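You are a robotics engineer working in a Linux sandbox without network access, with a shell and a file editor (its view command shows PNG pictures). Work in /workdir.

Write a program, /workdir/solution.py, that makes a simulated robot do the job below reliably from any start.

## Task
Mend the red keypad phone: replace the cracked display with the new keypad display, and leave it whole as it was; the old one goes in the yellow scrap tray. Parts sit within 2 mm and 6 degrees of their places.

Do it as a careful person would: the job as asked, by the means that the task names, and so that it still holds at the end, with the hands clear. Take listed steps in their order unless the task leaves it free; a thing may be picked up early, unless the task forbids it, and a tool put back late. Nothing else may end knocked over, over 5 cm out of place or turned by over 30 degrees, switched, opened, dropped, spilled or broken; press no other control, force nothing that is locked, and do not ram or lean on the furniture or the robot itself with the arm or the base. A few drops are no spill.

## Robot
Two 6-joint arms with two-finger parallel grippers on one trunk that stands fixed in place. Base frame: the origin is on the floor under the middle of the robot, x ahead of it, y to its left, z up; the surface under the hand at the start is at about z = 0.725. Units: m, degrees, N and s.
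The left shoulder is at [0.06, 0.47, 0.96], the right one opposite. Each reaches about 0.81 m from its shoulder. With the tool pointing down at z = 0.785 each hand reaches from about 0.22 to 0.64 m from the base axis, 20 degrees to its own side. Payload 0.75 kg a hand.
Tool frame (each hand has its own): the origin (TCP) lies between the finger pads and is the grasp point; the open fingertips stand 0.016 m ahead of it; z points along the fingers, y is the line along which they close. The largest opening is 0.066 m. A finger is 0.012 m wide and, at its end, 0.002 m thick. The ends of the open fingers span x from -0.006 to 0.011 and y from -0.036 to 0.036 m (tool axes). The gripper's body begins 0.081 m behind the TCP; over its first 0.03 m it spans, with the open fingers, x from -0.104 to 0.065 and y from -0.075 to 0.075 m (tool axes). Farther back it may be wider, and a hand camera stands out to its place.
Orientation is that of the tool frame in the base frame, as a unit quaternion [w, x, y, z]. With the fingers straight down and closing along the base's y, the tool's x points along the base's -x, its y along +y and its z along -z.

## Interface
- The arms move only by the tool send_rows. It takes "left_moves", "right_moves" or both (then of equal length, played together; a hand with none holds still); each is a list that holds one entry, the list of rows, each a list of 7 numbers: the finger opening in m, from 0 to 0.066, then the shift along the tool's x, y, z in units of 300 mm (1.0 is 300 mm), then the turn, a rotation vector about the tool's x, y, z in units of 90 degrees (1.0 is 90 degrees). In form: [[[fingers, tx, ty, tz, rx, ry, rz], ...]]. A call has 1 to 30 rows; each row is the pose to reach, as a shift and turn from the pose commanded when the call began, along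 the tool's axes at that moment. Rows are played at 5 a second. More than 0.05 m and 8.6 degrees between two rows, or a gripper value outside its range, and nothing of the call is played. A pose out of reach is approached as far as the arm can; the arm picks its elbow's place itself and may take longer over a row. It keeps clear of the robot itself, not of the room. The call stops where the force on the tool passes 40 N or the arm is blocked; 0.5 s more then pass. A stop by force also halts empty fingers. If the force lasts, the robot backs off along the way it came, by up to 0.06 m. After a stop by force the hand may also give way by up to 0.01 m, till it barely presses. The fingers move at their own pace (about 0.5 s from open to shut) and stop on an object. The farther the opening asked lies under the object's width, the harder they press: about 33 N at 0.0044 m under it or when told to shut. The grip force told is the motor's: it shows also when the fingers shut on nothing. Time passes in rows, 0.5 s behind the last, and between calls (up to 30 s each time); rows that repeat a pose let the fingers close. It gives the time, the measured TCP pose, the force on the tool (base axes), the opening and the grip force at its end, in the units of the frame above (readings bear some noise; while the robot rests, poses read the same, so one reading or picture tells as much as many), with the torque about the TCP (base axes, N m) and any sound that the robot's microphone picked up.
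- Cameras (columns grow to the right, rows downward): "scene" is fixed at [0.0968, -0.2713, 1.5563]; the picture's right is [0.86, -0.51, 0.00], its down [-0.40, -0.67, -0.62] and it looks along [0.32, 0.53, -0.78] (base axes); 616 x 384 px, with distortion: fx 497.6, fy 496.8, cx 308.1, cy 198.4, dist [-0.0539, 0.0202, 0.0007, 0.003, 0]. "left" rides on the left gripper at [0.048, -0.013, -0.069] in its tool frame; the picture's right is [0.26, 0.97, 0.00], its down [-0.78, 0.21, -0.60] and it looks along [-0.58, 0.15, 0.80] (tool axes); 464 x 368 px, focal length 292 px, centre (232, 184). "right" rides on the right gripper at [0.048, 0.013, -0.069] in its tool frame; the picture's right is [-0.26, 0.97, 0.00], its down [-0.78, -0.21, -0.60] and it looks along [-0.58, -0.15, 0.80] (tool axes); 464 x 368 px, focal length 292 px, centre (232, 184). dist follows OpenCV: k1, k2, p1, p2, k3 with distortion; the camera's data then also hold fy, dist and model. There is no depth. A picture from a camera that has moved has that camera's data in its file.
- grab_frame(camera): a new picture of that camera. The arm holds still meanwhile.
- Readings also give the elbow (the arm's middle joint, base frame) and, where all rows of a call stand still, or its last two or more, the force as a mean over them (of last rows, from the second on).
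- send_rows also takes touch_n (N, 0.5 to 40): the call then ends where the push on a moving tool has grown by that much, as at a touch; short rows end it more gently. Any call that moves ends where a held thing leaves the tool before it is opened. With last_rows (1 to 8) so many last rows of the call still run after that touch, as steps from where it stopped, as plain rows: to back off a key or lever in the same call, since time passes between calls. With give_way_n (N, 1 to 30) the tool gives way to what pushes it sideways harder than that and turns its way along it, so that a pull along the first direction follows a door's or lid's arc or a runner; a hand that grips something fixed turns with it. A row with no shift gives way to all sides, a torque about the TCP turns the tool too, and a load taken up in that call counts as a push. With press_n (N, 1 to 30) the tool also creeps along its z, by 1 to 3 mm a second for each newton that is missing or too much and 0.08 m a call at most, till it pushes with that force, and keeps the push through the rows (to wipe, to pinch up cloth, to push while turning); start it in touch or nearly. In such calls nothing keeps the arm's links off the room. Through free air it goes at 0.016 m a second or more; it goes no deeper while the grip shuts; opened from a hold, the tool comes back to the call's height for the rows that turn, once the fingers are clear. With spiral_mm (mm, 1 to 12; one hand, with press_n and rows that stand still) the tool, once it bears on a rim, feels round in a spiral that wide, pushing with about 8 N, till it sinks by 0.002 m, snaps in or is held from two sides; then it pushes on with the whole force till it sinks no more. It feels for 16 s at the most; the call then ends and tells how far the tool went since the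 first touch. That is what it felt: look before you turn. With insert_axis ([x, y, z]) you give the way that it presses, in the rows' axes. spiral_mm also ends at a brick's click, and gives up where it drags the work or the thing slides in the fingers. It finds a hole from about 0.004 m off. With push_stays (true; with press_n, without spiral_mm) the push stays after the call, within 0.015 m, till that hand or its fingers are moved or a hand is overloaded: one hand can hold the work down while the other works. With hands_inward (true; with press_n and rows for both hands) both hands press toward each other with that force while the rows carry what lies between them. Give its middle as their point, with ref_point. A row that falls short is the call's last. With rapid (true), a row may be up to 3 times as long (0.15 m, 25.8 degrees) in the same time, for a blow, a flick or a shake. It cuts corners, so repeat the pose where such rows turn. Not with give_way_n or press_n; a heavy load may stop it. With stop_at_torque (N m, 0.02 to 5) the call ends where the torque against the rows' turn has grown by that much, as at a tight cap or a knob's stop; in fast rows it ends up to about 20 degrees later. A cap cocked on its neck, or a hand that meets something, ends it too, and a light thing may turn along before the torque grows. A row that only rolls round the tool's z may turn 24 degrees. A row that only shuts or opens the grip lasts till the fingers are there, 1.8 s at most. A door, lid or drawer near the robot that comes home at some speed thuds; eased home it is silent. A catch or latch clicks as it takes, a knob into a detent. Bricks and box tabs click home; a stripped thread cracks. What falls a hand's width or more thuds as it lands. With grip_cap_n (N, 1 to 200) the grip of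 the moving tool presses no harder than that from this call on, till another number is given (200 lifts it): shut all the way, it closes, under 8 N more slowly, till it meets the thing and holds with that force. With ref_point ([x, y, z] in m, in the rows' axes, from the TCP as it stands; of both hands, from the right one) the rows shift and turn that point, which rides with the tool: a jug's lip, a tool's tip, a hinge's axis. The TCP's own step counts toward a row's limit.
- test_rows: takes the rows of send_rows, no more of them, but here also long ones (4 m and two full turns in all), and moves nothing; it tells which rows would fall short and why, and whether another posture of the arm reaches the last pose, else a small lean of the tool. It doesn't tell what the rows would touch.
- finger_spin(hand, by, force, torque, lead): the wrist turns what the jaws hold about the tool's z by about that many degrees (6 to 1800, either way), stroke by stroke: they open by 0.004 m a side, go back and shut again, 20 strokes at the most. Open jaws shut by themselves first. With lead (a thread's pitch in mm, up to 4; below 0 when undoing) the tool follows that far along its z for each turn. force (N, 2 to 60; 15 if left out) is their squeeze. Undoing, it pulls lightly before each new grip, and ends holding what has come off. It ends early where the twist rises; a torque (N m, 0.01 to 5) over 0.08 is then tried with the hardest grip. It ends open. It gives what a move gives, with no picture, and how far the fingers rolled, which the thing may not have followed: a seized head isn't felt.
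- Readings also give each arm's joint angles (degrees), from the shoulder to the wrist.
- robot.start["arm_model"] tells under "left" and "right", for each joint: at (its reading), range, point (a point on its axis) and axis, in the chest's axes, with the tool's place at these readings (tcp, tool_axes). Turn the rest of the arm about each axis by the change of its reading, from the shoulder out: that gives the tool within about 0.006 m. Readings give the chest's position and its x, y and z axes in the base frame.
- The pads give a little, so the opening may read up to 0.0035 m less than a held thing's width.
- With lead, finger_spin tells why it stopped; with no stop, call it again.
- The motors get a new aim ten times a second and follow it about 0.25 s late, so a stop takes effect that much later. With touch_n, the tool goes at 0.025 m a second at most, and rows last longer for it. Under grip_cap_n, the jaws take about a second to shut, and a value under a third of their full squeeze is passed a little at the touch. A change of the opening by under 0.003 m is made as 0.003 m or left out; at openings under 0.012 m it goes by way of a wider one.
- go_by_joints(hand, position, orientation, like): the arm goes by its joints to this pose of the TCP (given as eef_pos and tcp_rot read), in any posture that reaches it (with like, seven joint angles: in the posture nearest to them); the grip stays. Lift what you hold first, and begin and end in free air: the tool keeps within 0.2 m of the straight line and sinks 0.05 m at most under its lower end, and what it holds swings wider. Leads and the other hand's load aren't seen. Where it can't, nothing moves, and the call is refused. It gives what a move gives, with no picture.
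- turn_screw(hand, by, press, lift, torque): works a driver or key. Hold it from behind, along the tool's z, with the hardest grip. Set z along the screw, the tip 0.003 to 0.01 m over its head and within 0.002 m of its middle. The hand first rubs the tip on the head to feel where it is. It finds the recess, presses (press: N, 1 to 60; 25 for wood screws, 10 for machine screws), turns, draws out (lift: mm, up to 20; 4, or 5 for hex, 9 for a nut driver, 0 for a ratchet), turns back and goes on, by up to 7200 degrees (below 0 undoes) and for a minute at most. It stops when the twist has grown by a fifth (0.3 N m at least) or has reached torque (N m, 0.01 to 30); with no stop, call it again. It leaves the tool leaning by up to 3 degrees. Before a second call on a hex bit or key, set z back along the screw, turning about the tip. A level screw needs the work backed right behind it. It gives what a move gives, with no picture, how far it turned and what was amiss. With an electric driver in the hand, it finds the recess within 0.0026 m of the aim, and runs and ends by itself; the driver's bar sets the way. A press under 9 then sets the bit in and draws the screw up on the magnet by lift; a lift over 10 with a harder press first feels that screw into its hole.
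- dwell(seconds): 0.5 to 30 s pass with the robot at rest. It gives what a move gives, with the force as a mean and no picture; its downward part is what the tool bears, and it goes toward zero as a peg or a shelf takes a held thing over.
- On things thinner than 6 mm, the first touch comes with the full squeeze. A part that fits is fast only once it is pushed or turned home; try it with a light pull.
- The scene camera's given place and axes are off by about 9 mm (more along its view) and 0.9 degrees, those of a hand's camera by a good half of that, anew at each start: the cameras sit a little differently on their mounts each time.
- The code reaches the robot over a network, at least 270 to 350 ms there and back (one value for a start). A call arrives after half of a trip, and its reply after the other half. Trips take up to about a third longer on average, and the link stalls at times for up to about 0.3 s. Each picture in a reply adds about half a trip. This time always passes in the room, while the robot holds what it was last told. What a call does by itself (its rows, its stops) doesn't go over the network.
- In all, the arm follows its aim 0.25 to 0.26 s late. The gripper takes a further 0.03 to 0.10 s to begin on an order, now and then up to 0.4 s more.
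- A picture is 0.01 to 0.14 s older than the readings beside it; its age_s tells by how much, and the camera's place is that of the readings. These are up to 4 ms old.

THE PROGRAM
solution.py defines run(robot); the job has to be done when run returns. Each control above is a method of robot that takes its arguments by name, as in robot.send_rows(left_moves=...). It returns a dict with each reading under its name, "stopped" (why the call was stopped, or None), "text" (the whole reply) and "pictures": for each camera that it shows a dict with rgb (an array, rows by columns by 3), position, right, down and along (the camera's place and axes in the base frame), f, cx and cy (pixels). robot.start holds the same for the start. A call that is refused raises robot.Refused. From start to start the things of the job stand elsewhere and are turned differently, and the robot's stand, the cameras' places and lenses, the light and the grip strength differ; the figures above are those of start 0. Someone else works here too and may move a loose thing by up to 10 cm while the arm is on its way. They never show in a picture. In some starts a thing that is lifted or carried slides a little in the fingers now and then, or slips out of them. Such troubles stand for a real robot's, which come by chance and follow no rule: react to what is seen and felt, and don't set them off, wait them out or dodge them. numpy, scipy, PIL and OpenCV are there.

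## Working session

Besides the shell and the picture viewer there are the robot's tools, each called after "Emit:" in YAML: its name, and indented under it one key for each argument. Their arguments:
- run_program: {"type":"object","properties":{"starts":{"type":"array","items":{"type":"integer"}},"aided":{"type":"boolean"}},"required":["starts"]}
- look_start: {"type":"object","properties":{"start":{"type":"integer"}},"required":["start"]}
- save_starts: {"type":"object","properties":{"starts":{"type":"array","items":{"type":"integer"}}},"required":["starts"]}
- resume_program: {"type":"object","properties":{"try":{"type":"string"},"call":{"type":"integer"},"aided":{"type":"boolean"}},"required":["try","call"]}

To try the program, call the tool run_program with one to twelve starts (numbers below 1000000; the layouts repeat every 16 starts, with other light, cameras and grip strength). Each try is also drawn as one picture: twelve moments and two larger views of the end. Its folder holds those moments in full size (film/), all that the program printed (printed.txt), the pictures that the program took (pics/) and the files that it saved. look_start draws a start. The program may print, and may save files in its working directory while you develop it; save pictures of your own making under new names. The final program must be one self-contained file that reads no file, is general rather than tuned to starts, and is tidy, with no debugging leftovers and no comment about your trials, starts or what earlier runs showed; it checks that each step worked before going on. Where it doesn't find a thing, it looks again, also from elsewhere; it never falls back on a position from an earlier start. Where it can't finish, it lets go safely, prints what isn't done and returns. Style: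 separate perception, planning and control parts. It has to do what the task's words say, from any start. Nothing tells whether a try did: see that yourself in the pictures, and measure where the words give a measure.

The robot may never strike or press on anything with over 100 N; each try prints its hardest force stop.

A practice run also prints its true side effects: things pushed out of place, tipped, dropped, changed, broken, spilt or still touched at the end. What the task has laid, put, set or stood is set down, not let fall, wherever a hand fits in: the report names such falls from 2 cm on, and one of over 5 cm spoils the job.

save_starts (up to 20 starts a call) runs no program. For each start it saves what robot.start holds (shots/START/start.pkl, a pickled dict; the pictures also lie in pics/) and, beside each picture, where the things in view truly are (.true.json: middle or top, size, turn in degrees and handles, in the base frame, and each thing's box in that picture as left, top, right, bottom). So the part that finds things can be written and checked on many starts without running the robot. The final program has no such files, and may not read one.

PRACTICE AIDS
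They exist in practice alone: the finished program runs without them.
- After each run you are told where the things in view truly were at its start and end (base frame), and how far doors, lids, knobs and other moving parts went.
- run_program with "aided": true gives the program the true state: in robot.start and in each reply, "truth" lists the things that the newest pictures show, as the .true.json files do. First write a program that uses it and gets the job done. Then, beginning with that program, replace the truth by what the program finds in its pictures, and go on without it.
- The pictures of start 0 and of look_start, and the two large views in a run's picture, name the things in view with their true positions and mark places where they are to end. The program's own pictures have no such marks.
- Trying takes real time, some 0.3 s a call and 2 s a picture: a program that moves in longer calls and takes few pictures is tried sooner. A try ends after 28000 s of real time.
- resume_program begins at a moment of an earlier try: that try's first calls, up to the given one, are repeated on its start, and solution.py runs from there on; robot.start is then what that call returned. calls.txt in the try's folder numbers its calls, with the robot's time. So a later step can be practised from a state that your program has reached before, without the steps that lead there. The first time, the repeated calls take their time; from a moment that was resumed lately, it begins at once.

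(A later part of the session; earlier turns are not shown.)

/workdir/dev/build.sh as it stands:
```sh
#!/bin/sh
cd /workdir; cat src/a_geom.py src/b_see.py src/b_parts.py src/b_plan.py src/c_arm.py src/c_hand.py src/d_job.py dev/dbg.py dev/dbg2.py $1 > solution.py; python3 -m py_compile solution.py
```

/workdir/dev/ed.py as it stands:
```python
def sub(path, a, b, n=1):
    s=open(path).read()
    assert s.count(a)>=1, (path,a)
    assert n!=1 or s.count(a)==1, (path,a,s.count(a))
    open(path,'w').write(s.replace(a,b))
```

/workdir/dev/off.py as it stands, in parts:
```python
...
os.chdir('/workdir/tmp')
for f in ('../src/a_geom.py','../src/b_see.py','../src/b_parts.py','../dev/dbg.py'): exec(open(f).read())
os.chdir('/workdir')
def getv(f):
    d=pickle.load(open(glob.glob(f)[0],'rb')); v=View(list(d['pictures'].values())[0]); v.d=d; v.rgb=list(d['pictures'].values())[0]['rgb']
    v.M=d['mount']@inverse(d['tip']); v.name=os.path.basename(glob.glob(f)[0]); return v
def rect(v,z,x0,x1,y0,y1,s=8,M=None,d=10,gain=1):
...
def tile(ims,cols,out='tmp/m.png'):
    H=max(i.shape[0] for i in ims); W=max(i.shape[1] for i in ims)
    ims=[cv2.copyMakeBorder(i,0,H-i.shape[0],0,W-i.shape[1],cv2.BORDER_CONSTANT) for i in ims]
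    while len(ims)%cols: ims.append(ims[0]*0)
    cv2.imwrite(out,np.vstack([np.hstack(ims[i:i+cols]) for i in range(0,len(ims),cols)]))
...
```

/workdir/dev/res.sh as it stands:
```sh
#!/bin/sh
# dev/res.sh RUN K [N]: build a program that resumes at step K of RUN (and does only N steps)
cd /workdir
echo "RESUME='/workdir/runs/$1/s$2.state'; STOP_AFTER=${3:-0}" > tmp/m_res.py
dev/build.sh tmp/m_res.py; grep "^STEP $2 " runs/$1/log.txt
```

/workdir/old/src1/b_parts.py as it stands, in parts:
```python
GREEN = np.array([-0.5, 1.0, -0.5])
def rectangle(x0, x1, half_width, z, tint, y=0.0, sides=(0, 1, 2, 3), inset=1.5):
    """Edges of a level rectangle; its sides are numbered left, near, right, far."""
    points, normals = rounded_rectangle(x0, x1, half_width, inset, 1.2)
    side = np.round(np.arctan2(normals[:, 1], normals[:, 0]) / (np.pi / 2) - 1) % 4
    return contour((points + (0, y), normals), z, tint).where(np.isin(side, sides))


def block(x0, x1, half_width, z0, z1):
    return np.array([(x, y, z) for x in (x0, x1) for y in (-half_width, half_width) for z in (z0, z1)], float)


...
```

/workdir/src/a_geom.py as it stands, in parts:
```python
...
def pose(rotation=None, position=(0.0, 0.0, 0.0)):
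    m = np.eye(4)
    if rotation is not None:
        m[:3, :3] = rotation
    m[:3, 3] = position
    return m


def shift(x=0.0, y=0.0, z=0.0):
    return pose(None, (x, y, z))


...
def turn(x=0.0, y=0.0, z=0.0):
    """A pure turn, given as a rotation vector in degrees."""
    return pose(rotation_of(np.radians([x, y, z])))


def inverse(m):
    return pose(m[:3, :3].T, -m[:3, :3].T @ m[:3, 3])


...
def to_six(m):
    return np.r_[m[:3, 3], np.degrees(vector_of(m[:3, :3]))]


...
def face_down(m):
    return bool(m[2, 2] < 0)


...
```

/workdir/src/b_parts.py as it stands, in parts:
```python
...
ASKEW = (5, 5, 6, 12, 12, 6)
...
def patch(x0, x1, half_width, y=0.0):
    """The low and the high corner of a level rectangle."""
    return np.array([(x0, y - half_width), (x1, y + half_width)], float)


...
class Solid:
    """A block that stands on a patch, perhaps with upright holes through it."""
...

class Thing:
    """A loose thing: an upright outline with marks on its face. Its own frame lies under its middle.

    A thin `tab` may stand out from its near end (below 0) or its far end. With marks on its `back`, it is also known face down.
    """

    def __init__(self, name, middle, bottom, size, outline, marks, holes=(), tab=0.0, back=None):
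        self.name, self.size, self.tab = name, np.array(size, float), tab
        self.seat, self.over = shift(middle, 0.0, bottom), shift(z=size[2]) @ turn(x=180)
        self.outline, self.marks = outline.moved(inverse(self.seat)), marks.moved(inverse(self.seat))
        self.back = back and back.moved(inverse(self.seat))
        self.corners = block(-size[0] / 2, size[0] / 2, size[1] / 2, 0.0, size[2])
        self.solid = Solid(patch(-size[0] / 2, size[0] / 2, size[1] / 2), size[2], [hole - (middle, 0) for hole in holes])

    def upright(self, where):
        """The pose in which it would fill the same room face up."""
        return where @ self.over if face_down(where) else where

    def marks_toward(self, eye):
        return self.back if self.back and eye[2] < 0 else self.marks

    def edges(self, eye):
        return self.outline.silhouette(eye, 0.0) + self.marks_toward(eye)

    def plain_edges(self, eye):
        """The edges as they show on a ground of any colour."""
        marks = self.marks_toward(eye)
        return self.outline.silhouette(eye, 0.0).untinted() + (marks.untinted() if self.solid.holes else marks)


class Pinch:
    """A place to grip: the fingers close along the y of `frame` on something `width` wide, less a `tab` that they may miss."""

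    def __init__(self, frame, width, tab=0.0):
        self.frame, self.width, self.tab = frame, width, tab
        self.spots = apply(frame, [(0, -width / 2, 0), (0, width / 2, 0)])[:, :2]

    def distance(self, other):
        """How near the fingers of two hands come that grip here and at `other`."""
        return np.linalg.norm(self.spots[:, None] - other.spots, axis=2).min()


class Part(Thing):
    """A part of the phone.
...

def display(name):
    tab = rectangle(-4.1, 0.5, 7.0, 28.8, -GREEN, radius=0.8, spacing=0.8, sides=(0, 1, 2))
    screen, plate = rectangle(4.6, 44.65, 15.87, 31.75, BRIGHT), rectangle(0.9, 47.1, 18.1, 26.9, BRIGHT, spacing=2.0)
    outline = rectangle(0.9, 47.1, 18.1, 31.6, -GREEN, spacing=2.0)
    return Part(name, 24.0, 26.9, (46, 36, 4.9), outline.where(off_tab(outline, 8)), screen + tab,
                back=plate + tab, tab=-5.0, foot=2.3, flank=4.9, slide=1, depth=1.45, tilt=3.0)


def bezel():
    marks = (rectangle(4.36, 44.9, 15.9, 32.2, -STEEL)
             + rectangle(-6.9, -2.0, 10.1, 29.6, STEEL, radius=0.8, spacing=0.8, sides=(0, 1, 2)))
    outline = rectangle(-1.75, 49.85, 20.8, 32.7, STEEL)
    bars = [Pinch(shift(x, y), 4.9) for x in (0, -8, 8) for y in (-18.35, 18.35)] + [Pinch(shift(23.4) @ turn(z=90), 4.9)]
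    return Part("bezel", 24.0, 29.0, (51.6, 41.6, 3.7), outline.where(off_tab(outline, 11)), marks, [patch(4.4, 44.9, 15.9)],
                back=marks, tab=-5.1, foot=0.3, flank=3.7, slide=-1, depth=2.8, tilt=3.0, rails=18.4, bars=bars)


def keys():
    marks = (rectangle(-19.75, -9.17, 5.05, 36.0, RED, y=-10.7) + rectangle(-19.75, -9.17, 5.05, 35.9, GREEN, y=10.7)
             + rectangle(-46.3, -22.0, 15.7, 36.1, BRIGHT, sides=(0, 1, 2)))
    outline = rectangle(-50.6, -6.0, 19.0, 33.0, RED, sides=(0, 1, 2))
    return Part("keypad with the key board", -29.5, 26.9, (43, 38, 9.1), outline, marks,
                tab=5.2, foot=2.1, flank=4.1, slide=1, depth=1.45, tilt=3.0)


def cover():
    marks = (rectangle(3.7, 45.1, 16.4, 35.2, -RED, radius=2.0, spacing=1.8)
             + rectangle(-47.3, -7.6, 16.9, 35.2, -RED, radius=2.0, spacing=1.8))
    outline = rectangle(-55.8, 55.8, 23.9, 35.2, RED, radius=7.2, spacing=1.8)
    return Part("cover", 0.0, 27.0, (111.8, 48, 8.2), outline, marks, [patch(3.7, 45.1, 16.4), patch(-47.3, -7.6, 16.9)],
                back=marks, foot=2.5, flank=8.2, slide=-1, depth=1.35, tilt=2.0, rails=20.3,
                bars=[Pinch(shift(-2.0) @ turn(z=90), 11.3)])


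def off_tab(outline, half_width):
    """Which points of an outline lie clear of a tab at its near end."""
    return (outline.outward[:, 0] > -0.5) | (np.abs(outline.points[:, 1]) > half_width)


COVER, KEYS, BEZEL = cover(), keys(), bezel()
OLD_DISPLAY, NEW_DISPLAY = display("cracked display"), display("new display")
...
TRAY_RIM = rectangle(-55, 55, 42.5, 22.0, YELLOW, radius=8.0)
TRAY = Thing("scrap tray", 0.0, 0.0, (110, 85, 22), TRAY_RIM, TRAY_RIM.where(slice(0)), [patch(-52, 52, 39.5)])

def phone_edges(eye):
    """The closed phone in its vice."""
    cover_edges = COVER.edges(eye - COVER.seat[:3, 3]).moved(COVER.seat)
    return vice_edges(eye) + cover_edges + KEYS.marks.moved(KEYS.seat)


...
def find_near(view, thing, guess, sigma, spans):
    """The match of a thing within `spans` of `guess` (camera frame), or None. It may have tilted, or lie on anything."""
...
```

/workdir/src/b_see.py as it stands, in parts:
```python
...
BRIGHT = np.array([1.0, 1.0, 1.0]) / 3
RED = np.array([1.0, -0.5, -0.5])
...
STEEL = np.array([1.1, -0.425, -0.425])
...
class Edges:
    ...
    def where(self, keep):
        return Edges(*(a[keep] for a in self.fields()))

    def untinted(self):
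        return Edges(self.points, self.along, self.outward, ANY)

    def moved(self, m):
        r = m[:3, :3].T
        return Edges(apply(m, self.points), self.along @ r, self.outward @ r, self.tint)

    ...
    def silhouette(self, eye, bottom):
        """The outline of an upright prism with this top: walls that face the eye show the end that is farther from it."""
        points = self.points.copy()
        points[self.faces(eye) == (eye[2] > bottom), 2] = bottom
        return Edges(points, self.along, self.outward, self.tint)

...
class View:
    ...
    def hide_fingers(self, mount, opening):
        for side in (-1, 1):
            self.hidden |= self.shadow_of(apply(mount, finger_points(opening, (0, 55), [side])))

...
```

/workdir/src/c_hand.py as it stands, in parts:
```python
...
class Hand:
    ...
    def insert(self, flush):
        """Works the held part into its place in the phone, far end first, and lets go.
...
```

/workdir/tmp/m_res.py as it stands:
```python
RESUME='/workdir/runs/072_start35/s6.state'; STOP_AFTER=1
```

```bash
cd /workdir; dev/res.sh 075_start55 7 1; sed -n '143,148p' runs/075_start55/calls.txt | cut -c1-150
```

```text
STEP 7 fit new display call 145 t 210.3
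143 205.6 s grab_frame
144 207.9 s send_rows
145 210.3 s send_rows
146 211.9 s send_rows
147 214.0 s send_rows
148 216.1 s send_rows
```

Emit:
resume_program:
  try: "075_start55"
  call: 146
  aided: true

```text
start 55: the program ran to its end; ended at 891 s after 401 calls; force stops 0; side effects: none; picture: runs/076_start55/film.png
truly, at the start (base frame, m): new keypad display middle [0.367, 0.075, 0.738], turned -90.0 degrees; grey keypad middle [0.342, 0.17, 0.763], turned -90.0 degrees; keypad phone body middle [0.37, 0.17, 0.753], turned -90.0 degrees; steel display bezel middle [0.391, 0.17, 0.76], turned -90.0 degrees; red front cover middle [0.37, 0.17, 0.76], turned -90.0 degrees; cracked display middle [0.391, 0.17, 0.758], turned -90.0 degrees; scrap top [0.37, -0.01, 0.733], turned -90.0 degrees; yellow scrap tray middle [0.37, -0.01, 0.74], turned -90.0 degrees; phone vice middle [0.37, 0.17, 0.742], turned -90.0 degrees; green repair mat middle [0.37, 0.17, 0.73], turned -90.0 degrees; charger switch middle [0.525, -0.15, 0.747], turned to -12.0 degrees (shut -12.0, open 12.0); spare battery middle [0.55, 0.265, 0.727], turned -84.0 degrees; red screwdriver middle [0.57, 0.013, 0.732], turned -86.0 degrees; battery charger middle [0.57, -0.12, 0.737], turned -90.0 degrees
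truly, at the end (base frame, m): new keypad display middle [0.377, 0.109, 0.731], turned 85.0 degrees; white key board middle [0.371, 0.245, 0.732], turned -91.0 degrees; grey keypad middle [0.372, 0.246, 0.737], turned -90.0 degrees; keypad phone body middle [0.37, 0.171, 0.753], turned -90.0 degrees; steel display bezel middle [0.366, 0.374, 0.731], turned -90.0 degrees; red front cover middle [0.369, 0.313, 0.733], turned -90.0 degrees; cracked display middle [0.371, -0.011, 0.735], turned -138.0 degrees; scrap top [0.37, -0.01, 0.733], turned -90.0 degrees; heat knob middle [0.563, -0.457, 0.761], turned to 0.0 degrees (shut 0.0, open 120.0); phone vice middle [0.37, 0.171, 0.742], turned -90.0 degrees; green repair mat middle [0.37, 0.171, 0.73], turned -90.0 degrees; spare battery middle [0.55, 0.265, 0.727], turned -84.0 degrees; spare battery middle [0.562, 0.18, 0.727], turned -93.0 degrees; battery charger middle [0.57, -0.12, 0.737], turned -90.0 degrees; stand rest middle [0.653, 0.592, 0.764], turned to 0.0 degrees (shut -15.0, open 30.0); yellow cleaning sponge middle [0.665, 0.215, 0.733]
truly, parts that move: charger switch turns from -12 (shut) to 12 (open) degrees: -12 at the start, -12 to -12 on the way, -12 at the end; stand rest turns from -15 (shut) to 30 (open) degrees: 0 at the start, 0 to 0 on the way, 0 at the end; heat knob turns from 0 (shut) to 120 (open) degrees: 0 at the start, 0 to 0 on the way, 0 at the end
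trouble: the fingers shut beside the new display
trouble: the fingers do not get round the new display
trouble: a move ended early (stopped in row 6 (right hand): the held thing left the tool; the commanded pose is now the measured one)
trouble: the fingers do not get round the new display
trouble: the fingers do not get round the new display
trouble: the fingers do not get round the new display
trouble: a move was refused (it found no way there; nothing moved)
trouble: the fingers do not get round the new display
trouble: a move was refused (it found no way there; nothing moved)
not done: fit the new display
```

```bash
cd /workdir; grep -v "travel\|rise\|  truth" runs/076_start55/log.txt | cut -c1-175 | head -120
```

```text
STEP 7 fit new display call 145 t 210.3
   spot v036 new display edges False 5 (array([ 13., -69.,  13., 178.,  -5.,   0.]), '0.96 0.96')
   TRUE new keypad display [ 10. -70.   7.] yaw 177.0 tilt 166
USE right
        JUMP [  70.09   47.14   57.    -24.25   41.49 -141.64]
   mount [ 2.27 -6.66  1.46 -0.21  0.14  0.52] 0.96 108 [0.14 0.09 0.26 0.27 0.26 0.17]
   bench [-3.33  2.9   1.54 -0.43 -0.74 -0.67] 0.98 255 [61, 69, 251, 251, 251]
USE left
        JUMP [  50.79   12.49  107.57  -19.43   49.01 -118.18]
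   bench [-0.08  0.1  -0.03  0.3   0.09  0.02] 1.00 224 [72, 72, 224, 224, 224]
PLAN parking new display left pinch 6 lean 6 z 3.7 op 46 [-50. -87.   0.] cost 3.5 spare [132] clear [55] swing [46]
    v040 new dis at [ 12.85 -69.9    8.17 166.68  -4.91  -5.15] 0.94 152
PLAN parking new display left pinch 9 lean 6 z 1.8 op 42 [-50. -87.   0.] cost 28.3 spare [168] clear [47] swing [48]
    v041 new dis at [ 13.76 -70.46   8.5  168.99  -6.89  -8.7 ] 0.87 98
    v042 new dis at [ 13.48 -70.67   8.15 169.29  -7.8   -9.07] 0.83 99
        settle 0 [ 1.09  1.12 -0.03  0.18 -0.08 -0.05]
    v043 new dis at [ 13.6  -70.63   8.24 168.93  -7.79  -8.32] 0.83 101
        settle 0 [ 0.13 -1.05 -0.35 -0.02  0.01  0.25]
    v044 new dis at [ 14.03 -70.5    8.09 170.25  -8.81  -9.8 ] 0.85 94
        settle 0 [ 0.86 -0.4   0.56 -0.02 -0.2  -0.02]
        settle 1 [-0.68 -0.5   0.01 -0.1   0.24 -0.29]
    v045 new dis at [ 13.72 -70.59   7.93 168.93  -7.75  -8.99] 0.75 91
        before [ -14.16    0.29    1.6  -178.54   -1.35    7.96]
TROUBLE the fingers shut beside the new display
STEP 8 fit new display call 181 t 268.9
USE left
   bench [-0.05  0.06  0.02 -0.16 -0.05  0.04] 1.00 231 [70, 70, 231, 231, 231]
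   spot v047 new display edges False 5 (array([  13.,  -62.,    6., -180.,    4.,    1.]), '0.93 0.93')
   TRUE new keypad display [ 12. -63.   2.] yaw 177.0 tilt 180
USE right
        JUMP [  70.79   47.4    56.31  -25.11   42.18 -141.51]
   bench [ 0.06 -1.37 -0.57  0.17  0.3   0.  ] 1.00 262 [49, 58, 262, 262, 262]
PLAN parking new display right pinch 11 lean 30 z 2.2 op 61 [ 50. -77.   0.] cost 23.7 spare [37] clear [85] swing [-25]
        JUMP [ 56.58  54.3   51.89  19.79  49.43 138.83]
    v049 new dis at [ 15.33 -65.69   2.63 178.73  -4.12  -6.52] 0.81 130
      RIVAL 0.70 0.70 -> 0.86 0.86 [-0.07 -0.25  1.18 -0.91 -0.33  0.15]
    v050 new dis at [ 14.99 -65.14  -0.31 177.86  -4.2   -7.84] 0.86 138
PLAN parking new display right pinch 11 lean -36 z -1.7 op 57 [ 50. -77.   0.] cost 107.2 spare [36] clear [93] swing [157]
        JUMP [ 54.44  54.8   51.3   28.13  50.22 -45.37]
      RIVAL 0.74 0.48 -> 0.91 0.60 [ 0.13 -0.42  0.55  0.44 -0.06 -0.17]
    v051 new dis at [  15.4   -65.62    1.5  -179.42    4.44    0.04] 0.91 95
      RIVAL 0.64 0.64 -> 0.72 0.72 [-0.04 -0.14  0.39  0.79  0.72 -0.48]
    v052 new dis at [ 14.1  -65.1    1.83 179.69  -4.25  -0.19] 0.72 115
PLAN parking new display right pinch 11 lean 30 z 1.7 op 61 [ 50. -77.   0.] cost 24.0 spare [39] clear [86] swing [-25]
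        JUMP [ 56.35  53.62  53.23  19.91  48.76 138.7 ]
      RIVAL 0.78 0.78 -> 0.90 0.90 [-0.13 -0.39  1.65 -3.74  1.24  0.37]
    v053 new dis at [ 15.15 -65.33   1.05 176.32  -4.23  -4.63] 0.90 144
      RIVAL 0.72 0.72 -> 0.86 0.86 [-0.08 -0.09  1.09  0.35 -0.47  0.22]
    v054 new dis at [ 15.32 -65.74   0.02 179.45  -4.94  -7.02] 0.86 138
        settle 0 [ 0.6   0.86  0.92  0.21 -0.13  0.08]
      RIVAL 0.61 0.61 -> 0.73 0.73 [-0.89 -0.35  1.89 -0.15  3.05  0.29]
    v055 new dis at [ 14.09 -64.96  -0.62 179.66  -4.52  -1.18] 0.73 118
        settle 0 [ 1.72  2.05  3.38  0.2  -0.02 -0.16]
        settle 1 [ 0.2   0.45  3.52  0.35 -0.11  0.15]
      RIVAL 0.60 0.60 -> 0.75 0.75 [-0.67 -0.26  1.79  0.18  3.61  0.34]
    v056 new dis at [  13.93  -64.88   -0.41 -179.75    4.39    0.72] 0.75 120
        settle 0 [ 0.64  0.85  3.36  0.12  0.02 -0.07]
        settle 1 [ 1.88  1.27  3.57  0.2  -0.02 -0.25]
      RIVAL 0.59 0.59 -> 0.72 0.72 [-0.69 -0.19  1.7   0.97  3.46  0.18]
    v057 new dis at [  14.54  -64.91   -0.03 -179.57    4.27    0.86] 0.72 115
TROUBLE the fingers do not get round the new display
STEP 9 fit new display call 229 t 350.7
USE right
        JUMP [  70.66   47.14   56.86  -25.02   41.91 -141.11]
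   bench [ 0.04  1.05  0.47 -0.31 -0.2   0.14] 1.00 260 [56, 61, 260, 260, 260]
   spot v059 new display edges False 4 (array([ 17., -63.,   6., 179.,  -4.,  -0.]), '0.93 0.93')
   TRUE new keypad display [ 12. -63.   2.] yaw 177.0 tilt 180
PLAN parking new display right pinch 11 lean 30 z 2.2 op 61 [ 50. -77.   0.] cost 57.0 spare [35] clear [88] swing [-25]
        JUMP [ 56.38  54.76  50.83  19.36  50.02 139.2 ]
      RIVAL 0.80 0.80 -> 0.90 0.90 [-0.12 -0.18  1.3  -2.26  0.62 -0.02]
    v060 new dis at [ 16.24 -67.07   0.55 177.77  -4.58  -7.57] 0.90 145
      RIVAL 0.68 0.68 -> 0.81 0.81 [-0.13 -0.17  1.24  0.29 -0.1   0.26]
    v061 new dis at [  16.31  -66.71   -1.02 -179.64    5.14    7.4 ] 0.81 130
PLAN parking new display right pinch 11 lean -36 z -1.7 op 57 [ 50. -77.   0.] cost 141.5 spare [42] clear [92] swing [158]
        JUMP [ 54.26  53.48  54.59  30.56  46.89 -47.99]
      RIVAL 0.70 0.40 -> 0.92 0.55 [ 0.1  -0.8   0.61 -0.34  0.13  0.1 ]
    v062 new dis at [ 15.86 -65.75   0.96 177.84  -5.82   0.71] 0.92 88
      RIVAL 0.65 0.65 -> 0.78 0.78 [-0.05 -0.93  0.51 -0.19  0.97 -0.26]
    v063 new dis at [ 15.59 -65.15   1.54 178.94  -5.31   0.17] 0.78 125
PLAN parking new display right pinch 11 lean 30 z 1.4 op 61 [ 50. -77.   0.] cost 57.9 spare [38] clear [85] swing [-24]
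        JUMP [ 56.51  53.97  52.39  19.25  49.08 139.65]
      RIVAL 0.78 0.78 -> 0.87 0.87 [-0.15 -0.41  1.56 -4.48  1.93  0.64]
    v064 new dis at [ 16.11 -66.65  -0.06 175.31  -4.75  -4.56] 0.87 140
      RIVAL 0.70 0.70 -> 0.85 0.85 [-0.1  -0.01  0.86  0.68  0.09  0.15]
    v065 new dis at [  16.24  -67.06   -0.26 -179.35    5.53    7.64] 0.85 137
PLAN parking new display right pinch 11 lean -36 z -1.7 op 57 [ 50. -77.   0.] cost 130.8 spare [43] clear [92] swing [158]
        JUMP [ 54.2   53.25  55.14  31.02  46.45 -48.18]
      RIVAL 0.73 0.44 -> 0.91 0.55 [ 0.12 -0.53  0.64  0.46 -0.01 -0.1 ]
    v066 new dis at [  16.08  -66.91    1.03 -179.08    4.55    0.7 ] 0.91 87
      RIVAL 0.65 0.65 -> 0.75 0.75 [-0.01 -0.48  0.31  0.04  0.55  0.02]
    v067 new dis at [ 15.33 -64.94   1.92 179.64  -5.97  -0.3 ] 0.75 120
        settle 0 [-0.08  0.45 -0.28  0.01  0.1  -0.03]
      RIVAL 0.63 0.63 -> 0.77 0.77 [ 0.04 -0.11  0.08  0.04 -0.11 -0.2 ]
    v068 new dis at [ 15.56 -65.07   1.73 179.06  -5.19   0.25] 0.77 123
        settle 0 [-0.79 -1.54 -0.46 -0.41  0.16  0.09]
        settle 1 [ 0.27  1.54  0.12  0.39 -0.07  0.19]
        settle 2 [ 0.07  0.81  0.31  0.27 -0.04  0.11]
      RIVAL 0.59 0.58 -> 0.76 0.75 [ 0.1  -0.29  0.18  0.14 -0.04 -0.22]
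    v069 new dis at [ 15.56 -64.98   1.53 179.26  -5.4   -0.02] 0.76 120
        before [  -2.47   -0.7    -2.17 -106.31 -105.85  -35.48]
      TEXT ['stopped in row 6 (right hand): the held thing left the tool; the commanded pose is now the measured one']
TROUBLE a move ended early (stopped in row 6 (right hand): the held thing left the tool; the commanded pose is now the measured one)
STEP 10 fit new display call 279 t 443.3
USE right
   bench [0.15 0.46 0.14 0.48 0.02 0.02] 1.00 259 [50, 56, 259, 259, 259]
   spot v071 new display edges False 3 (array([ 10., -64.,   7., 179.,  -5.,  -0.]), '0.76 0.76')
   spot v071 new display plain_edges False 7 (array([ 10., -64.,   4., 179.,  -6.,  -0.]), '0.91 0.91')
   TRUE new keypad display [  6. -62.   2.] yaw 176.0 tilt 180
PLAN parking new display right pinch 11 lean 30 z 2.2 op 61 [ 50. -77.   0.] cost 54.5 spare [42] clear [78] swing [-23]
        JUMP [ 57.04  53.04  54.4   18.92  47.24 140.88]
      RIVAL 0.71 0.71 -> 0.83 0.83 [-0.14 -0.26  1.48 -1.92  2.23  0.22]
    v072 new dis at [  8.29 -64.79   0.11 176.29  -5.45  -4.97] 0.83 134
      RIVAL 0.73 0.73 -> 0.80 0.80 [-0.05 -0.1   0.95  0.12 -0.57  0.35]
    v073 new dis at [  8.78 -65.36  -0.06 178.86  -6.65  -8.7 ] 0.80 129
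PLAN parking new display right pinch 11 lean 30 z -1.2 op 57 [ 50. -77.   0.] cost 119.4 spare [33] clear [80] swing [-20]
      RIVAL 0.73 0.73 -> 0.92 0.92 [-0.14 -0.28  1.41 -1.1  -0.15  0.23]
    v074 new dis at [  8.59 -65.47  -0.61 176.39  -5.56  -8.76] 0.92 148
      RIVAL 0.73 0.73 -> 0.86 0.86 [-0.11 -0.09  0.93  0.97 -0.31  0.21]
    v075 new dis at [   8.66  -65.48   -0.05 -179.37    6.48    8.1 ] 0.86 138
        settle 0 [-0.18 -0.45 -0.83 -0.12  0.13 -0.  ]
```

```bash
cd /workdir; cat > tmp/t7.py <<'E'
exec(open('/workdir/dev/off.py').read())
ims=[]
for n in 'v049 v050 v052 v055 v051 v047'.split():
    v=getv(f'runs/076_start55/{n}.pkl')
    M=v.M@shift(13,-64,0)@turn(z=-4)
    print(n,inverse(M)[:3,3])
    ims.append(rect(v,4.9,-34,30,-26,26,s=10,M=M))
tile(ims,3)
E
python3 tmp/t7.py
```

```text
v049 [ 16.32  -4.12 145.76]
v050 [ 25.85  -5.83 113.12]
v052 [-16.99 -86.63  64.88]
v055 [ 27.19  -7.08 100.44]
v051 [-10.06 -85.06  99.26]
v047 [ 33.55  19.85 234.44]
```

View /workdir/tmp/m.png

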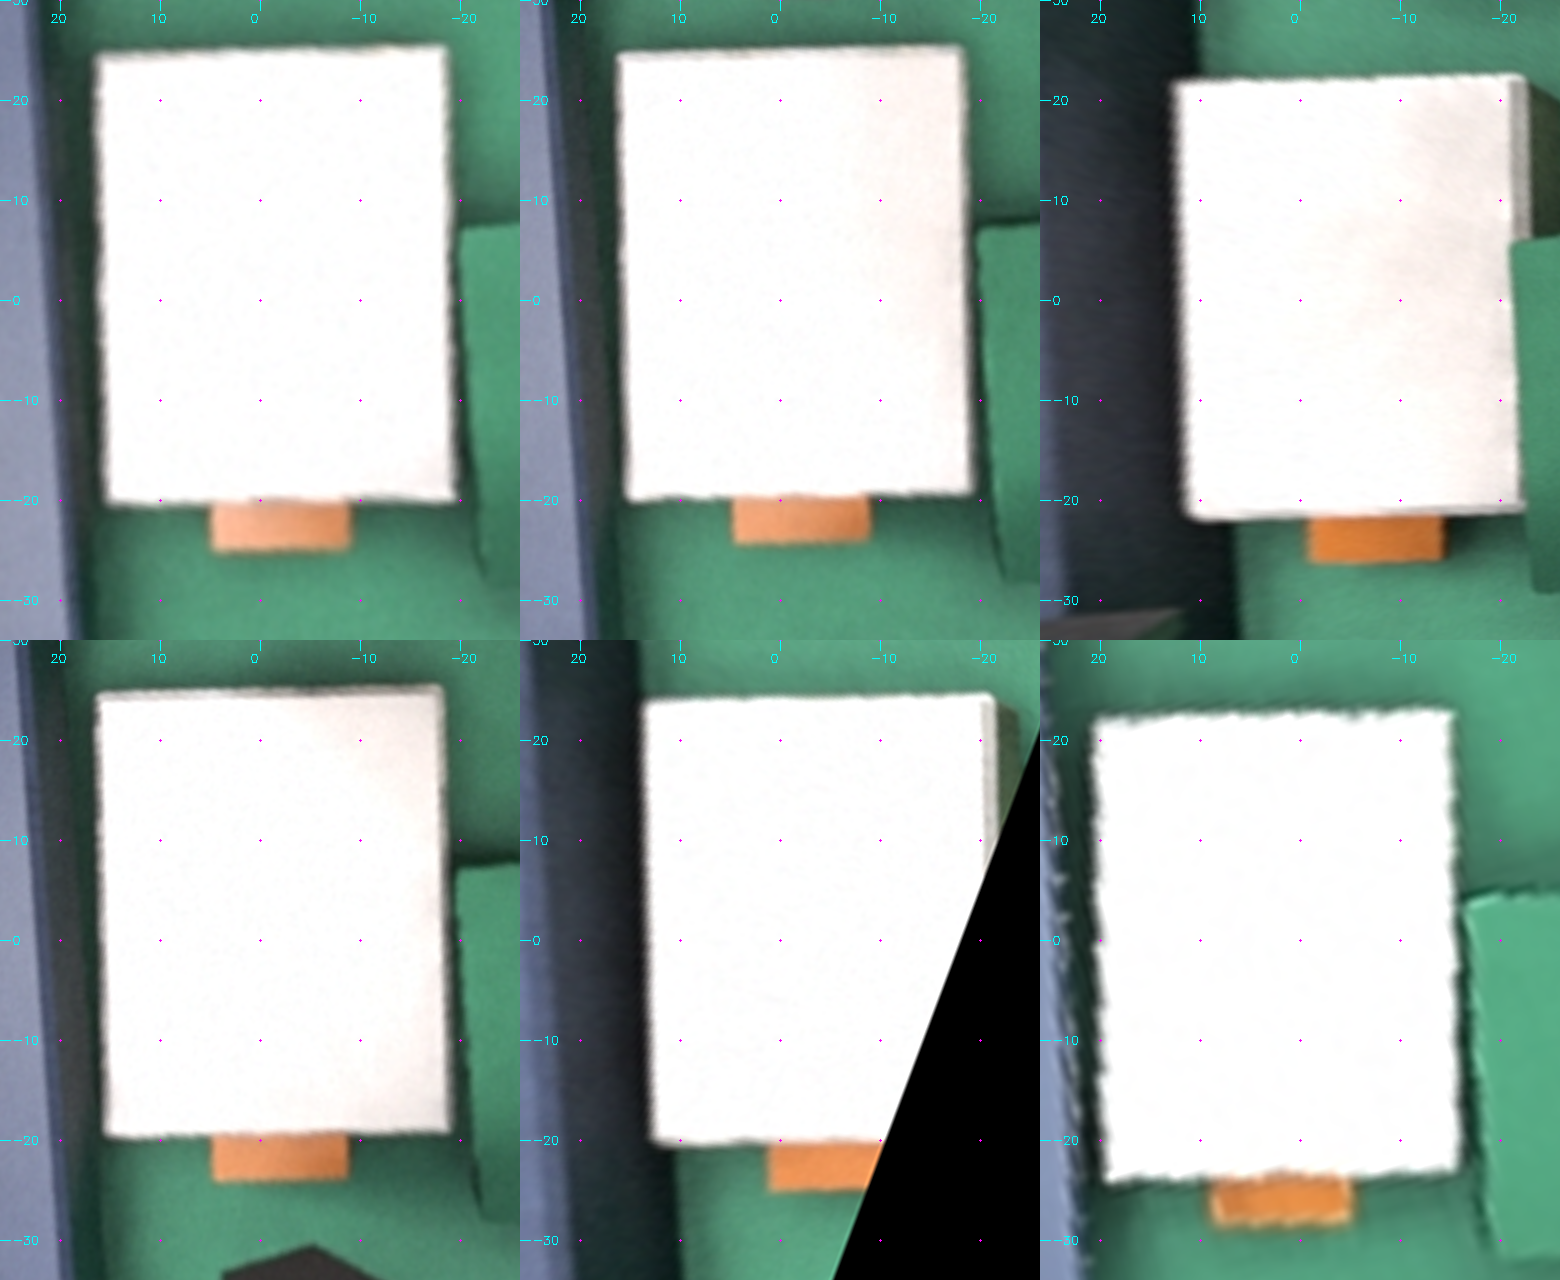

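```bash
cd /workdir; cat > tmp/ed3.py <<'E'
import sys,re; sys.path.insert(0,'/workdir/dev')
from ed import sub
p='src/b_parts.py'
s=open(p).read()
a=s.index('class Thing:'); b=s.index('class Pinch:')
s=s[:a]+'''class Thing:
    """A loose thing. Its `face`, and its `back` if that is known, show as an upright outline and some marks.

    Its own frame lies under its middle. A thin `tab` may stand out from its near end (below 0) or its far end.
    """

    def __init__(self, name, middle, bottom, size, face, back=(), holes=(), tab=0.0):
        self.name, self.size, self.tab = name, np.array(size, float), tab
        self.seat, self.over = shift(middle, 0.0, bottom), shift(z=size[2]) @ turn(x=180)
        self.face, self.back = ([edges.moved(inverse(self.seat)) for edges in side] for side in (face, back))
        self.corners = block(-size[0] / 2, size[0] / 2, size[1] / 2, 0.0, size[2])
        self.solid = Solid(patch(-size[0] / 2, size[0] / 2, size[1] / 2), size[2], [hole - (middle, 0) for hole in holes])

    def upright(self, where):
        """The pose in which it would fill the same room face up."""
        return where @ self.over if face_down(where) else where

    def side_toward(self, eye):
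        return self.back if self.back and eye[2] < 0 else self.face

    def edges(self, eye):
        outline, marks = self.side_toward(eye)
        return outline.silhouette(eye, 0.0) + marks

    def plain_edges(self, eye):
        """The edges as they show on a ground of any colour."""
        outline, marks = self.side_toward(eye)
        return outline.silhouette(eye, 0.0).untinted() + (marks.untinted() if self.solid.holes else marks)


'''+s[b:]
a=s.index('def display(name):'); b=s.index('def off_tab(')
s=s[:a]+'''def display(name):
    tab = rectangle(-4.1, 0.5, 7.0, 28.8, -GREEN, radius=0.8, spacing=0.8, sides=(0, 1, 2))
    outline = off_tab(rectangle(0.9, 47.1, 18.1, 31.6, -GREEN, spacing=2.0), 8)
    screen, plate = rectangle(4.6, 44.65, 15.87, 31.75, BRIGHT), rectangle(1.9, 46.1, 17.1, 28.0, BRIGHT, spacing=1.0)
    return Part(name, 24.0, 26.9, (46, 36, 4.9), (outline, screen + tab), back=(plate, tab), tab=-5.0,
                foot=2.3, flank=4.9, slide=1, depth=1.45, tilt=3.0)


def bezel():
    marks = (rectangle(4.36, 44.9, 15.9, 32.2, -STEEL)
             + rectangle(-6.9, -2.0, 10.1, 29.6, STEEL, radius=0.8, spacing=0.8, sides=(0, 1, 2)))
    side = off_tab(rectangle(-1.75, 49.85, 20.8, 32.7, STEEL), 11), marks
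    bars = [Pinch(shift(x, y), 4.9) for x in (0, -8, 8) for y in (-18.35, 18.35)] + [Pinch(shift(23.4) @ turn(z=90), 4.9)]
    return Part("bezel", 24.0, 29.0, (51.6, 41.6, 3.7), side, back=side, holes=[patch(4.4, 44.9, 15.9)], tab=-5.1,
                foot=0.3, flank=3.7, slide=-1, depth=2.8, tilt=3.0, rails=18.4, bars=bars)


def keys():
    outline = rectangle(-50.6, -6.0, 19.0, 33.0, RED, sides=(0, 1, 2))
    return Part("keypad with the key board", -29.5, 26.9, (43, 38, 9.1), (outline, KEY_MARKS), tab=5.2,
                foot=2.1, flank=4.1, slide=1, depth=1.45, tilt=3.0)


def cover():
    windows = ((3.7, 45.1, 16.4), (-47.3, -7.6, 16.9))
    far, near = (rectangle(*window, 35.2, -RED, radius=2.0, spacing=1.8) for window in windows)
    side = rectangle(-55.8, 55.8, 23.9, 35.2, RED, radius=7.2, spacing=1.8), far + near
    return Part("cover", 0.0, 27.0, (111.8, 48, 8.2), side, back=side, holes=[patch(*window) for window in windows],
                foot=2.5, flank=8.2, slide=-1, depth=1.35, tilt=2.0, rails=20.3, bars=[Pinch(shift(-2.0) @ turn(z=90), 11.3)])


'''+s[b:]
open(p,'w').write(s)
sub(p,'''    """Which points of an outline lie clear of a tab at its near end."""
    return (outline.outward[:, 0] > -0.5) | (np.abs(outline.points[:, 1]) > half_width)


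COVER, KEYS''','''    """An outline without the stretch where a tab stands out from its near end."""
    return outline.where((outline.outward[:, 0] > -0.5) | (np.abs(outline.points[:, 1]) > half_width))


KEY_MARKS = (rectangle(-19.75, -9.17, 5.05, 36.0, RED, y=-10.7) + rectangle(-19.75, -9.17, 5.05, 35.9, GREEN, y=10.7)
             + rectangle(-46.3, -22.0, 15.7, 36.1, BRIGHT, sides=(0, 1, 2)))
COVER, KEYS''')
sub(p,"(110, 85, 22), TRAY_RIM, TRAY_RIM.where(slice(0)), [patch(-52, 52, 39.5)])","(110, 85, 22), (TRAY_RIM, TRAY_RIM.where(slice(0))), holes=[patch(-52, 52, 39.5)])")
sub(p,"cover_edges + KEYS.marks.moved(KEYS.seat)","cover_edges + KEY_MARKS")
E
python3 tmp/ed3.py; cat > tmp/t6.py <<'E'
exec(open('/workdir/dev/off.py').read())
log=lambda *a:None
th=NEW_DISPLAY
for run,ns,g in (('075_start55','v037 v040 v041 v043 v047',shift(13,-70,6)@turn(z=-3)@th.over),('076_start55','v040 v041 v042 v043 v044 v045',shift(13,-70,4)@turn(z=-3)@turn(x=-10)@th.over),('076_start55','v047 v049 v050 v051 v052 v053 v054 v055 v056 v059 v060 v061 v063 v069',shift(14,-65,0)@turn(z=-4)@th.over)):
  for n in ns.split():
    v=getv(f'runs/{run}/{n}.pkl'); v.hide_fingers(v.d['mount'],v.d['opening'])
    m=find_near(v,th,v.M@g,ASKEW,(8,8,0)); m=find_near(v,th,m.pose,ASKEW,(8,8,0))
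    print(n,list(v.d['pictures'])[0],to_six(inverse(v.M)@m.pose@th.over),'%.2f %.2f'%(m.share,m.whole),v.spread)
E
python3 tmp/t6.py
```

```text
v037 left [ 13.41 -68.1   13.64 -15.1   -2.23  -2.51] 1.00 1.00 [0.21 0.23 1.57 5.62 3.54 0.54]
v040 left [ 12.63 -68.15  12.52 -14.02  -4.28  -2.  ] 1.00 1.00 [0.19 0.2  1.55 5.39 3.84 0.56]
v041 left [ 14.74 -68.18   8.3  -13.8   -1.82  -2.13] 0.99 0.81 [0.17 0.22 0.56 2.33 2.07 0.5 ]
v043 left [ 14.38 -69.31  14.06 -11.64  -2.59  -3.11] 1.00 1.00 [0.26 0.17 1.55 4.68 2.51 0.51]
v047 left [ 14.41 -69.77   7.27 -10.96  -2.43  -1.79] 0.88 0.80 [0.13 0.16 0.42 0.83 1.28 0.51]
v040 left [ 13.93 -70.45   9.12 -13.    -0.82  -3.12] 1.00 1.00 [0.1  0.09 0.57 2.07 1.2  0.28]
v041 left [ 14.07 -70.03   9.1  -14.89  -3.    -2.48] 1.00 0.73 [0.41 0.15 0.61 2.44 2.12 0.43]
v042 left [ 13.67 -70.13   8.1  -15.43  -2.77  -2.2 ] 0.94 0.72 [0.38 0.12 0.4  1.66 1.39 0.34]
v043 left [ 13.53 -70.61   6.79 -14.57  -0.78  -3.08] 1.00 0.78 [0.36 0.1  0.33 1.51 1.2  0.31]
v044 left [ 13.36 -70.46   6.14 -13.59  -1.17  -3.1 ] 1.00 0.78 [0.33 0.09 0.28 1.29 1.01 0.27]
v045 left [ 13.37 -70.56   6.35 -13.69  -1.35  -3.11] 0.99 0.77 [0.34 0.09 0.27 1.24 1.   0.26]
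v047 left [ 14.24 -60.95   9.16   0.29  -1.65  -2.64] 1.00 1.00 [0.25 0.21 1.55 4.75 2.64 0.53]
v049 right [ 15.73 -65.85   2.75  -2.8   -2.08  -2.92] 1.00 1.00 [0.13 0.13 0.66 3.12 1.69 0.32]
v050 right [ 15.93 -65.73   0.75  -2.78  -0.21  -2.76] 0.98 0.98 [0.1  0.1  0.42 1.85 1.08 0.27]
v051 right [ 14.76 -68.47   0.44   0.27  -0.17  -2.96] 0.91 0.62 [0.15 0.32 0.4  0.66 0.85 0.7 ]
v052 right [ 13.33 -66.88  -0.91  -2.05  -0.64  -3.37] 0.88 0.88 [0.09 0.35 0.24 0.29 0.48 0.52]
v053 right [ 15.88 -65.89   3.16  -2.34  -2.37  -2.98] 1.00 1.00 [0.12 0.12 0.67 2.76 1.59 0.33]
v054 right [ 16.3  -66.02   1.02  -1.28  -0.71  -3.01] 1.00 1.00 [0.1  0.12 0.37 2.03 1.01 0.26]
v055 right [ 15.93 -65.52   0.35  -0.91  -0.45  -2.98] 0.95 0.95 [0.11 0.1  0.35 1.59 0.84 0.26]
v056 right [ 14.87 -65.32  -0.07   1.03  -1.9   -3.07] 0.93 0.93 [0.13 0.1  0.3  1.48 0.83 0.25]
v059 right [ 16.6  -64.33   7.2    1.96  -0.26  -3.24] 1.00 1.00 [0.23 0.27 1.6  3.4  3.71 0.69]
v060 right [ 16.9  -67.15   2.5    1.98  -1.61  -3.44] 1.00 1.00 [0.13 0.14 0.57 3.12 1.59 0.32]
v061 right [ 17.48 -67.06   0.1   -1.06   0.02  -3.28] 0.99 0.99 [0.1  0.12 0.4  1.93 0.97 0.27]
v063 right [ 14.79 -67.56  -1.17  -1.65  -0.72  -3.98] 0.86 0.86 [0.1  0.39 0.27 0.31 0.5  0.55]
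v069 right [ 15.44 -65.99  -2.38  -1.07  -0.47  -4.09] 0.81 0.80 [0.09 0.33 0.18 0.26 0.43 0.63]
```

```bash
cd /workdir; dev/res.sh 075_start55 7 1; grep -n "refused" -B12 runs/076_start55/log.txt | grep -v "travel\|rise\|  truth" | cut -c1-170 | tail -24
```

```text
STEP 7 fit new display call 145 t 210.3
307-        settle 7 [ 0.54  1.54  1.16  0.26 -0.13  0.04]
308-      RIVAL 0.62 0.61 -> 0.74 0.73 [ 0.01 -0.18  0.13  0.08  0.   -0.03]
309-    v098 new dis at [  9.21 -63.67   1.48 178.83  -7.31   0.62] 0.74 117
310-        before [  -1.95   -1.45    0.83 -109.6  -109.85  -31.02]
311-        lift [ 0.18 -0.32 12.12  0.09 -0.3   0.17] [ 2.3  3.4 -0.7]
312-      RIVAL 0.53 0.42 -> 0.80 0.64 [ 0.85 -1.69  1.1   0.46 -0.1  -0.15]
313-    v099 new dis at [  10.9   -63.63   12.55 -178.36    6.23   -0.37] 0.80 103
314-        grasp [  -3.4    -1.16   -0.08 -110.16 -111.42  -28.46] op 49.8 F [ 2.3  3.4 -0.7]
315-PLAN taking new display left pinch 0 lean 12 [ 50. -77.   0.] ease 25.8 [  -2.27 -172.08  149.68  -51.89   90.64   90.26]
317-        JUMP [ 52.97  30.05 118.4  -14.57 -44.48 124.12]
318:TROUBLE a move was refused (it found no way there; nothing moved)
--
408-        settle 6 [ 0.68  2.04  1.75  0.47 -0.12 -0.19]
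409-        settle 7 [-0.58  0.7   1.51 -0.06  0.03 -0.06]
410-      RIVAL 0.61 0.59 -> 0.73 0.71 [ 0.01 -0.15  0.11  0.06  0.04  0.03]
411-    v114 new dis at [  8.48 -63.66   1.93 178.69  -8.3    0.17] 0.73 113
412-        before [  -2.86   -0.73    0.91 -109.71 -109.92  -30.67]
413-        lift [-0.61 -1.28 13.49 -0.15  0.21 -0.11] [-2.1 -3.   0.5]
414-      RIVAL 0.53 0.42 -> 0.68 0.53 [ 0.03 -0.52  0.14 -0.46 -0.05  0.03]
415-    v115 new dis at [   7.48  -65.57   15.41 -179.52    8.09    0.4 ] 0.68 85
416-        grasp [  -2.62   -1.58    0.74 -110.28 -110.89  -28.99] op 49.8 F [-2.1 -3.   0.5]
417-PLAN taking new display left pinch 0 lean 12 [ 50. -77.   0.] ease 25.8 [  -2.27 -172.08  149.68  -51.89   90.64   90.26]
419-        JUMP [ 53.54  30.23 118.41 -12.86 -44.66 122.61]
420:TROUBLE a move was refused (it found no way there; nothing moved)
```

Emit:
resume_program:
  try: "075_start55"
  call: 146
  aided: true

```text
start 55: the program ran to its end; ended at 847 s after 430 calls; force stops 0; side effects: none; picture: runs/077_start55/film.png
truly, at the start (base frame, m): new keypad display middle [0.367, 0.075, 0.738], turned -90.0 degrees; grey keypad middle [0.342, 0.17, 0.763], turned -90.0 degrees; keypad phone body middle [0.37, 0.17, 0.753], turned -90.0 degrees; steel display bezel middle [0.391, 0.17, 0.76], turned -90.0 degrees; red front cover middle [0.37, 0.17, 0.76], turned -90.0 degrees; cracked display middle [0.391, 0.17, 0.758], turned -90.0 degrees; scrap top [0.37, -0.01, 0.733], turned -90.0 degrees; yellow scrap tray middle [0.37, -0.01, 0.74], turned -90.0 degrees; phone vice middle [0.37, 0.17, 0.742], turned -90.0 degrees; green repair mat middle [0.37, 0.17, 0.73], turned -90.0 degrees; charger switch middle [0.525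, -0.15, 0.747], turned to -12.0 degrees (shut -12.0, open 12.0); spare battery middle [0.55, 0.265, 0.727], turned -84.0 degrees; red screwdriver middle [0.57, 0.013, 0.732], turned -86.0 degrees; battery charger middle [0.57, -0.12, 0.737], turned -90.0 degrees
truly, at the end (base frame, m): new keypad display middle [0.381, 0.094, 0.737], turned 88.0 degrees; white key board middle [0.371, 0.245, 0.732], turned -91.0 degrees; grey keypad middle [0.371, 0.246, 0.737], turned -90.0 degrees; keypad phone body middle [0.37, 0.172, 0.753], turned -90.0 degrees; steel display bezel middle [0.366, 0.374, 0.731], turned -90.0 degrees; red front cover middle [0.369, 0.313, 0.733], turned -90.0 degrees; cracked display middle [0.371, -0.011, 0.735], turned -138.0 degrees; scrap top [0.37, -0.009, 0.733], turned -90.0 degrees; phone vice middle [0.37, 0.172, 0.742], turned -90.0 degrees; green repair mat middle [0.37, 0.171, 0.73], turned -90.0 degrees; heat knob middle [0.563, -0.457, 0.761], turned to 0.0 degrees (shut 0.0, open 120.0); spare battery middle [0.55, 0.265, 0.727], turned -84.0 degrees; spare battery middle [0.562, 0.18, 0.727], turned -93.0 degrees; battery charger middle [0.57, -0.12, 0.737], turned -90.0 degrees; stand rest middle [0.653, 0.592, 0.764], turned to 0.0 degrees (shut -15.0, open 30.0); yellow cleaning sponge middle [0.665, 0.215, 0.733]
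truly, parts that move: charger switch turns from -12 (shut) to 12 (open) degrees: -12 at the start, -12 to -12 on the way, -12 at the end; heat knob turns from 0 (shut) to 120 (open) degrees: 0 at the start, 0 to 0 on the way, 0 at the end; stand rest turns from -15 (shut) to 30 (open) degrees: 0 at the start, 0 to 0 on the way, 0 at the end
trouble: a move was refused (it found no way there; nothing moved)
trouble: a move was refused (it found no way there; nothing moved)
trouble: a move was refused (it found no way there; nothing moved)
trouble: the fingers do not get round the new display
trouble: a move ended early (stopped in row 7 (left hand): the held thing left the tool; the commanded pose is now the measured one)
trouble: a move was refused (it found no way there; nothing moved)
trouble: a move was refused (it found no way there; nothing moved)
trouble: a move was refused (it found no way there; nothing moved)
trouble: a move was refused (it found no way there; nothing moved)
not done: fit the new display
```

```bash
cd /workdir; grep -v "  truth" runs/077_start55/log.txt | cut -c1-175 | sed -n '10,48p'; grep -B1 "TROUBLE a move was ref" runs/077_start55/log.txt | grep JUMP; grep -n "go_by_joints" runs/077_start55/calls.txt | head -3
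```

```text
   bench [-2.87  2.75  1.62 -0.32 -0.73 -0.67] 1.00 258 [63, 70, 258, 258, 258]
USE left
        JUMP [  50.79   12.49  107.57  -19.43   49.01 -118.18]
        travel [ 1.69  0.21  0.8   0.   -0.29  0.25]
   bench [ 0.06 -0.09  0.15  0.21 -0.08 -0.07] 1.00 232 [70, 72, 232, 232, 232]
PLAN parking new display left pinch 6 lean 12 z 3.6 op 46 [-50. -87.   0.] cost 3.5 spare [162] clear [45] swing [46]
        travel [ 0.29  1.05 -0.21  0.03 -0.2   0.02]
    v040 new dis at [ 14.07 -68.54  13.86 166.37  -4.01   3.18] 1.00 165
PLAN parking new display left pinch 6 lean 6 z 3.7 op 42 [-50. -87.   0.] cost 11.5 spare [174] clear [53] swing [47]
        travel [-0.42 -0.72 -0.72 -0.21  0.09 -0.08]
    v041 new dis at [ 14.85 -69.47  13.67 165.55  -4.23   1.4 ] 0.99 145
    v042 new dis at [ 14.71 -69.02  12.53 166.53  -4.63  -0.69] 0.97 150
        settle 0 [ 0.85 -0.88  0.24 -0.21 -0.11  0.02]
    v043 new dis at [ 15.05 -69.34  12.03 167.31  -4.43  -0.95] 0.92 152
        settle 0 [ 0.06 -0.4  -0.11 -0.05  0.   -0.32]
    v044 new dis at [ 14.97 -69.11  11.66 168.7   -4.65  -0.69] 0.92 152
        settle 0 [-0.21 -0.26 -0.13 -0.07 -0.03  0.01]
    v045 new dis at [ 14.92 -68.99  11.45 167.83  -4.51  -1.04] 0.91 150
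        before [  -0.13    0.33    3.76 -178.92   -0.22    9.75]
        lift [ 0.26  0.33 12.91  0.24 -0.15 -0.07] [0.2 0.2 0. ]
    v046 new dis at [ 15.1  -68.13  25.73 166.59  -4.     1.71] 0.98 126
        grasp [  -0.65    0.4     5.02 -177.65   -0.66    6.51] op 34.8 F [0.2 0.2 0. ]
PLAN taking new display right pinch 5 lean 18 [-50. -87.   0.] ease 23.2 [   2.16 -175.83  219.91   68.19   18.73  -25.57]
        rise [ 0.54 -0.38 -0.5   0.08  0.14 -0.13]
        JUMP [ 42.2   41.08 106.55 -41.53 -81.76 -38.31]
TROUBLE a move was refused (it found no way there; nothing moved)
STEP 8 fit new display call 182 t 268.1
        travel [-1.48  0.45  0.12  0.14  0.04 -0.06]
        settle 0 [-0.69  0.57 -0.64  0.13  0.3  -0.13]
        down [ 0.79 -0.11  0.2   0.1  -0.02  0.  ] [0.3 0.6 2.2]
        down [ 1.4  -0.39  0.12 -0.12 -0.15 -0.22] [-1.3  1.5  4. ]
        rise [-0.32 -0.01 -0.62  0.03  0.08 -0.22]
        rise [ 0.41 -0.61  0.28  0.14  0.08  0.04]
USE left
        travel [ 0.9   0.14 -0.06 -0.05 -0.21  0.03]
   bench [-0.25 -0.    0.01 -0.09  0.11  0.04] 1.00 226 [66, 67, 226, 226, 226]
        travel [-0.55  1.06  0.18  0.21  0.05  0.06]
   spot v048 new display edges False 4 (array([ 15., -70.,  19., 179.,  -6.,   2.]), '0.96 0.96')
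   TRUE new keypad display [ 12. -71.   7.] yaw 177.0 tilt 166
        JUMP [ 42.2   41.08 106.55 -41.53 -81.76 -38.31]
        JUMP [ 39.07  37.5  103.47 -56.01 -73.     1.67]
        JUMP [ 46.34  36.06 113.52 -28.52 -74.66 -44.23]
        JUMP [ 40.13  45.77 102.91 -50.22 -76.35  21.23]
        JUMP [ 42.61  42.02 105.98 -40.49 -83.02 -38.64]
        JUMP [ 46.16  35.58 113.25 -29.49 -72.94 -42.9 ]
        JUMP [ 38.88  38.33 102.64 -56.61 -73.05   1.03]
1:1 2.4 s go_by_joints
2:2 5.3 s go_by_joints
13:13 21.3 s go_by_joints
```

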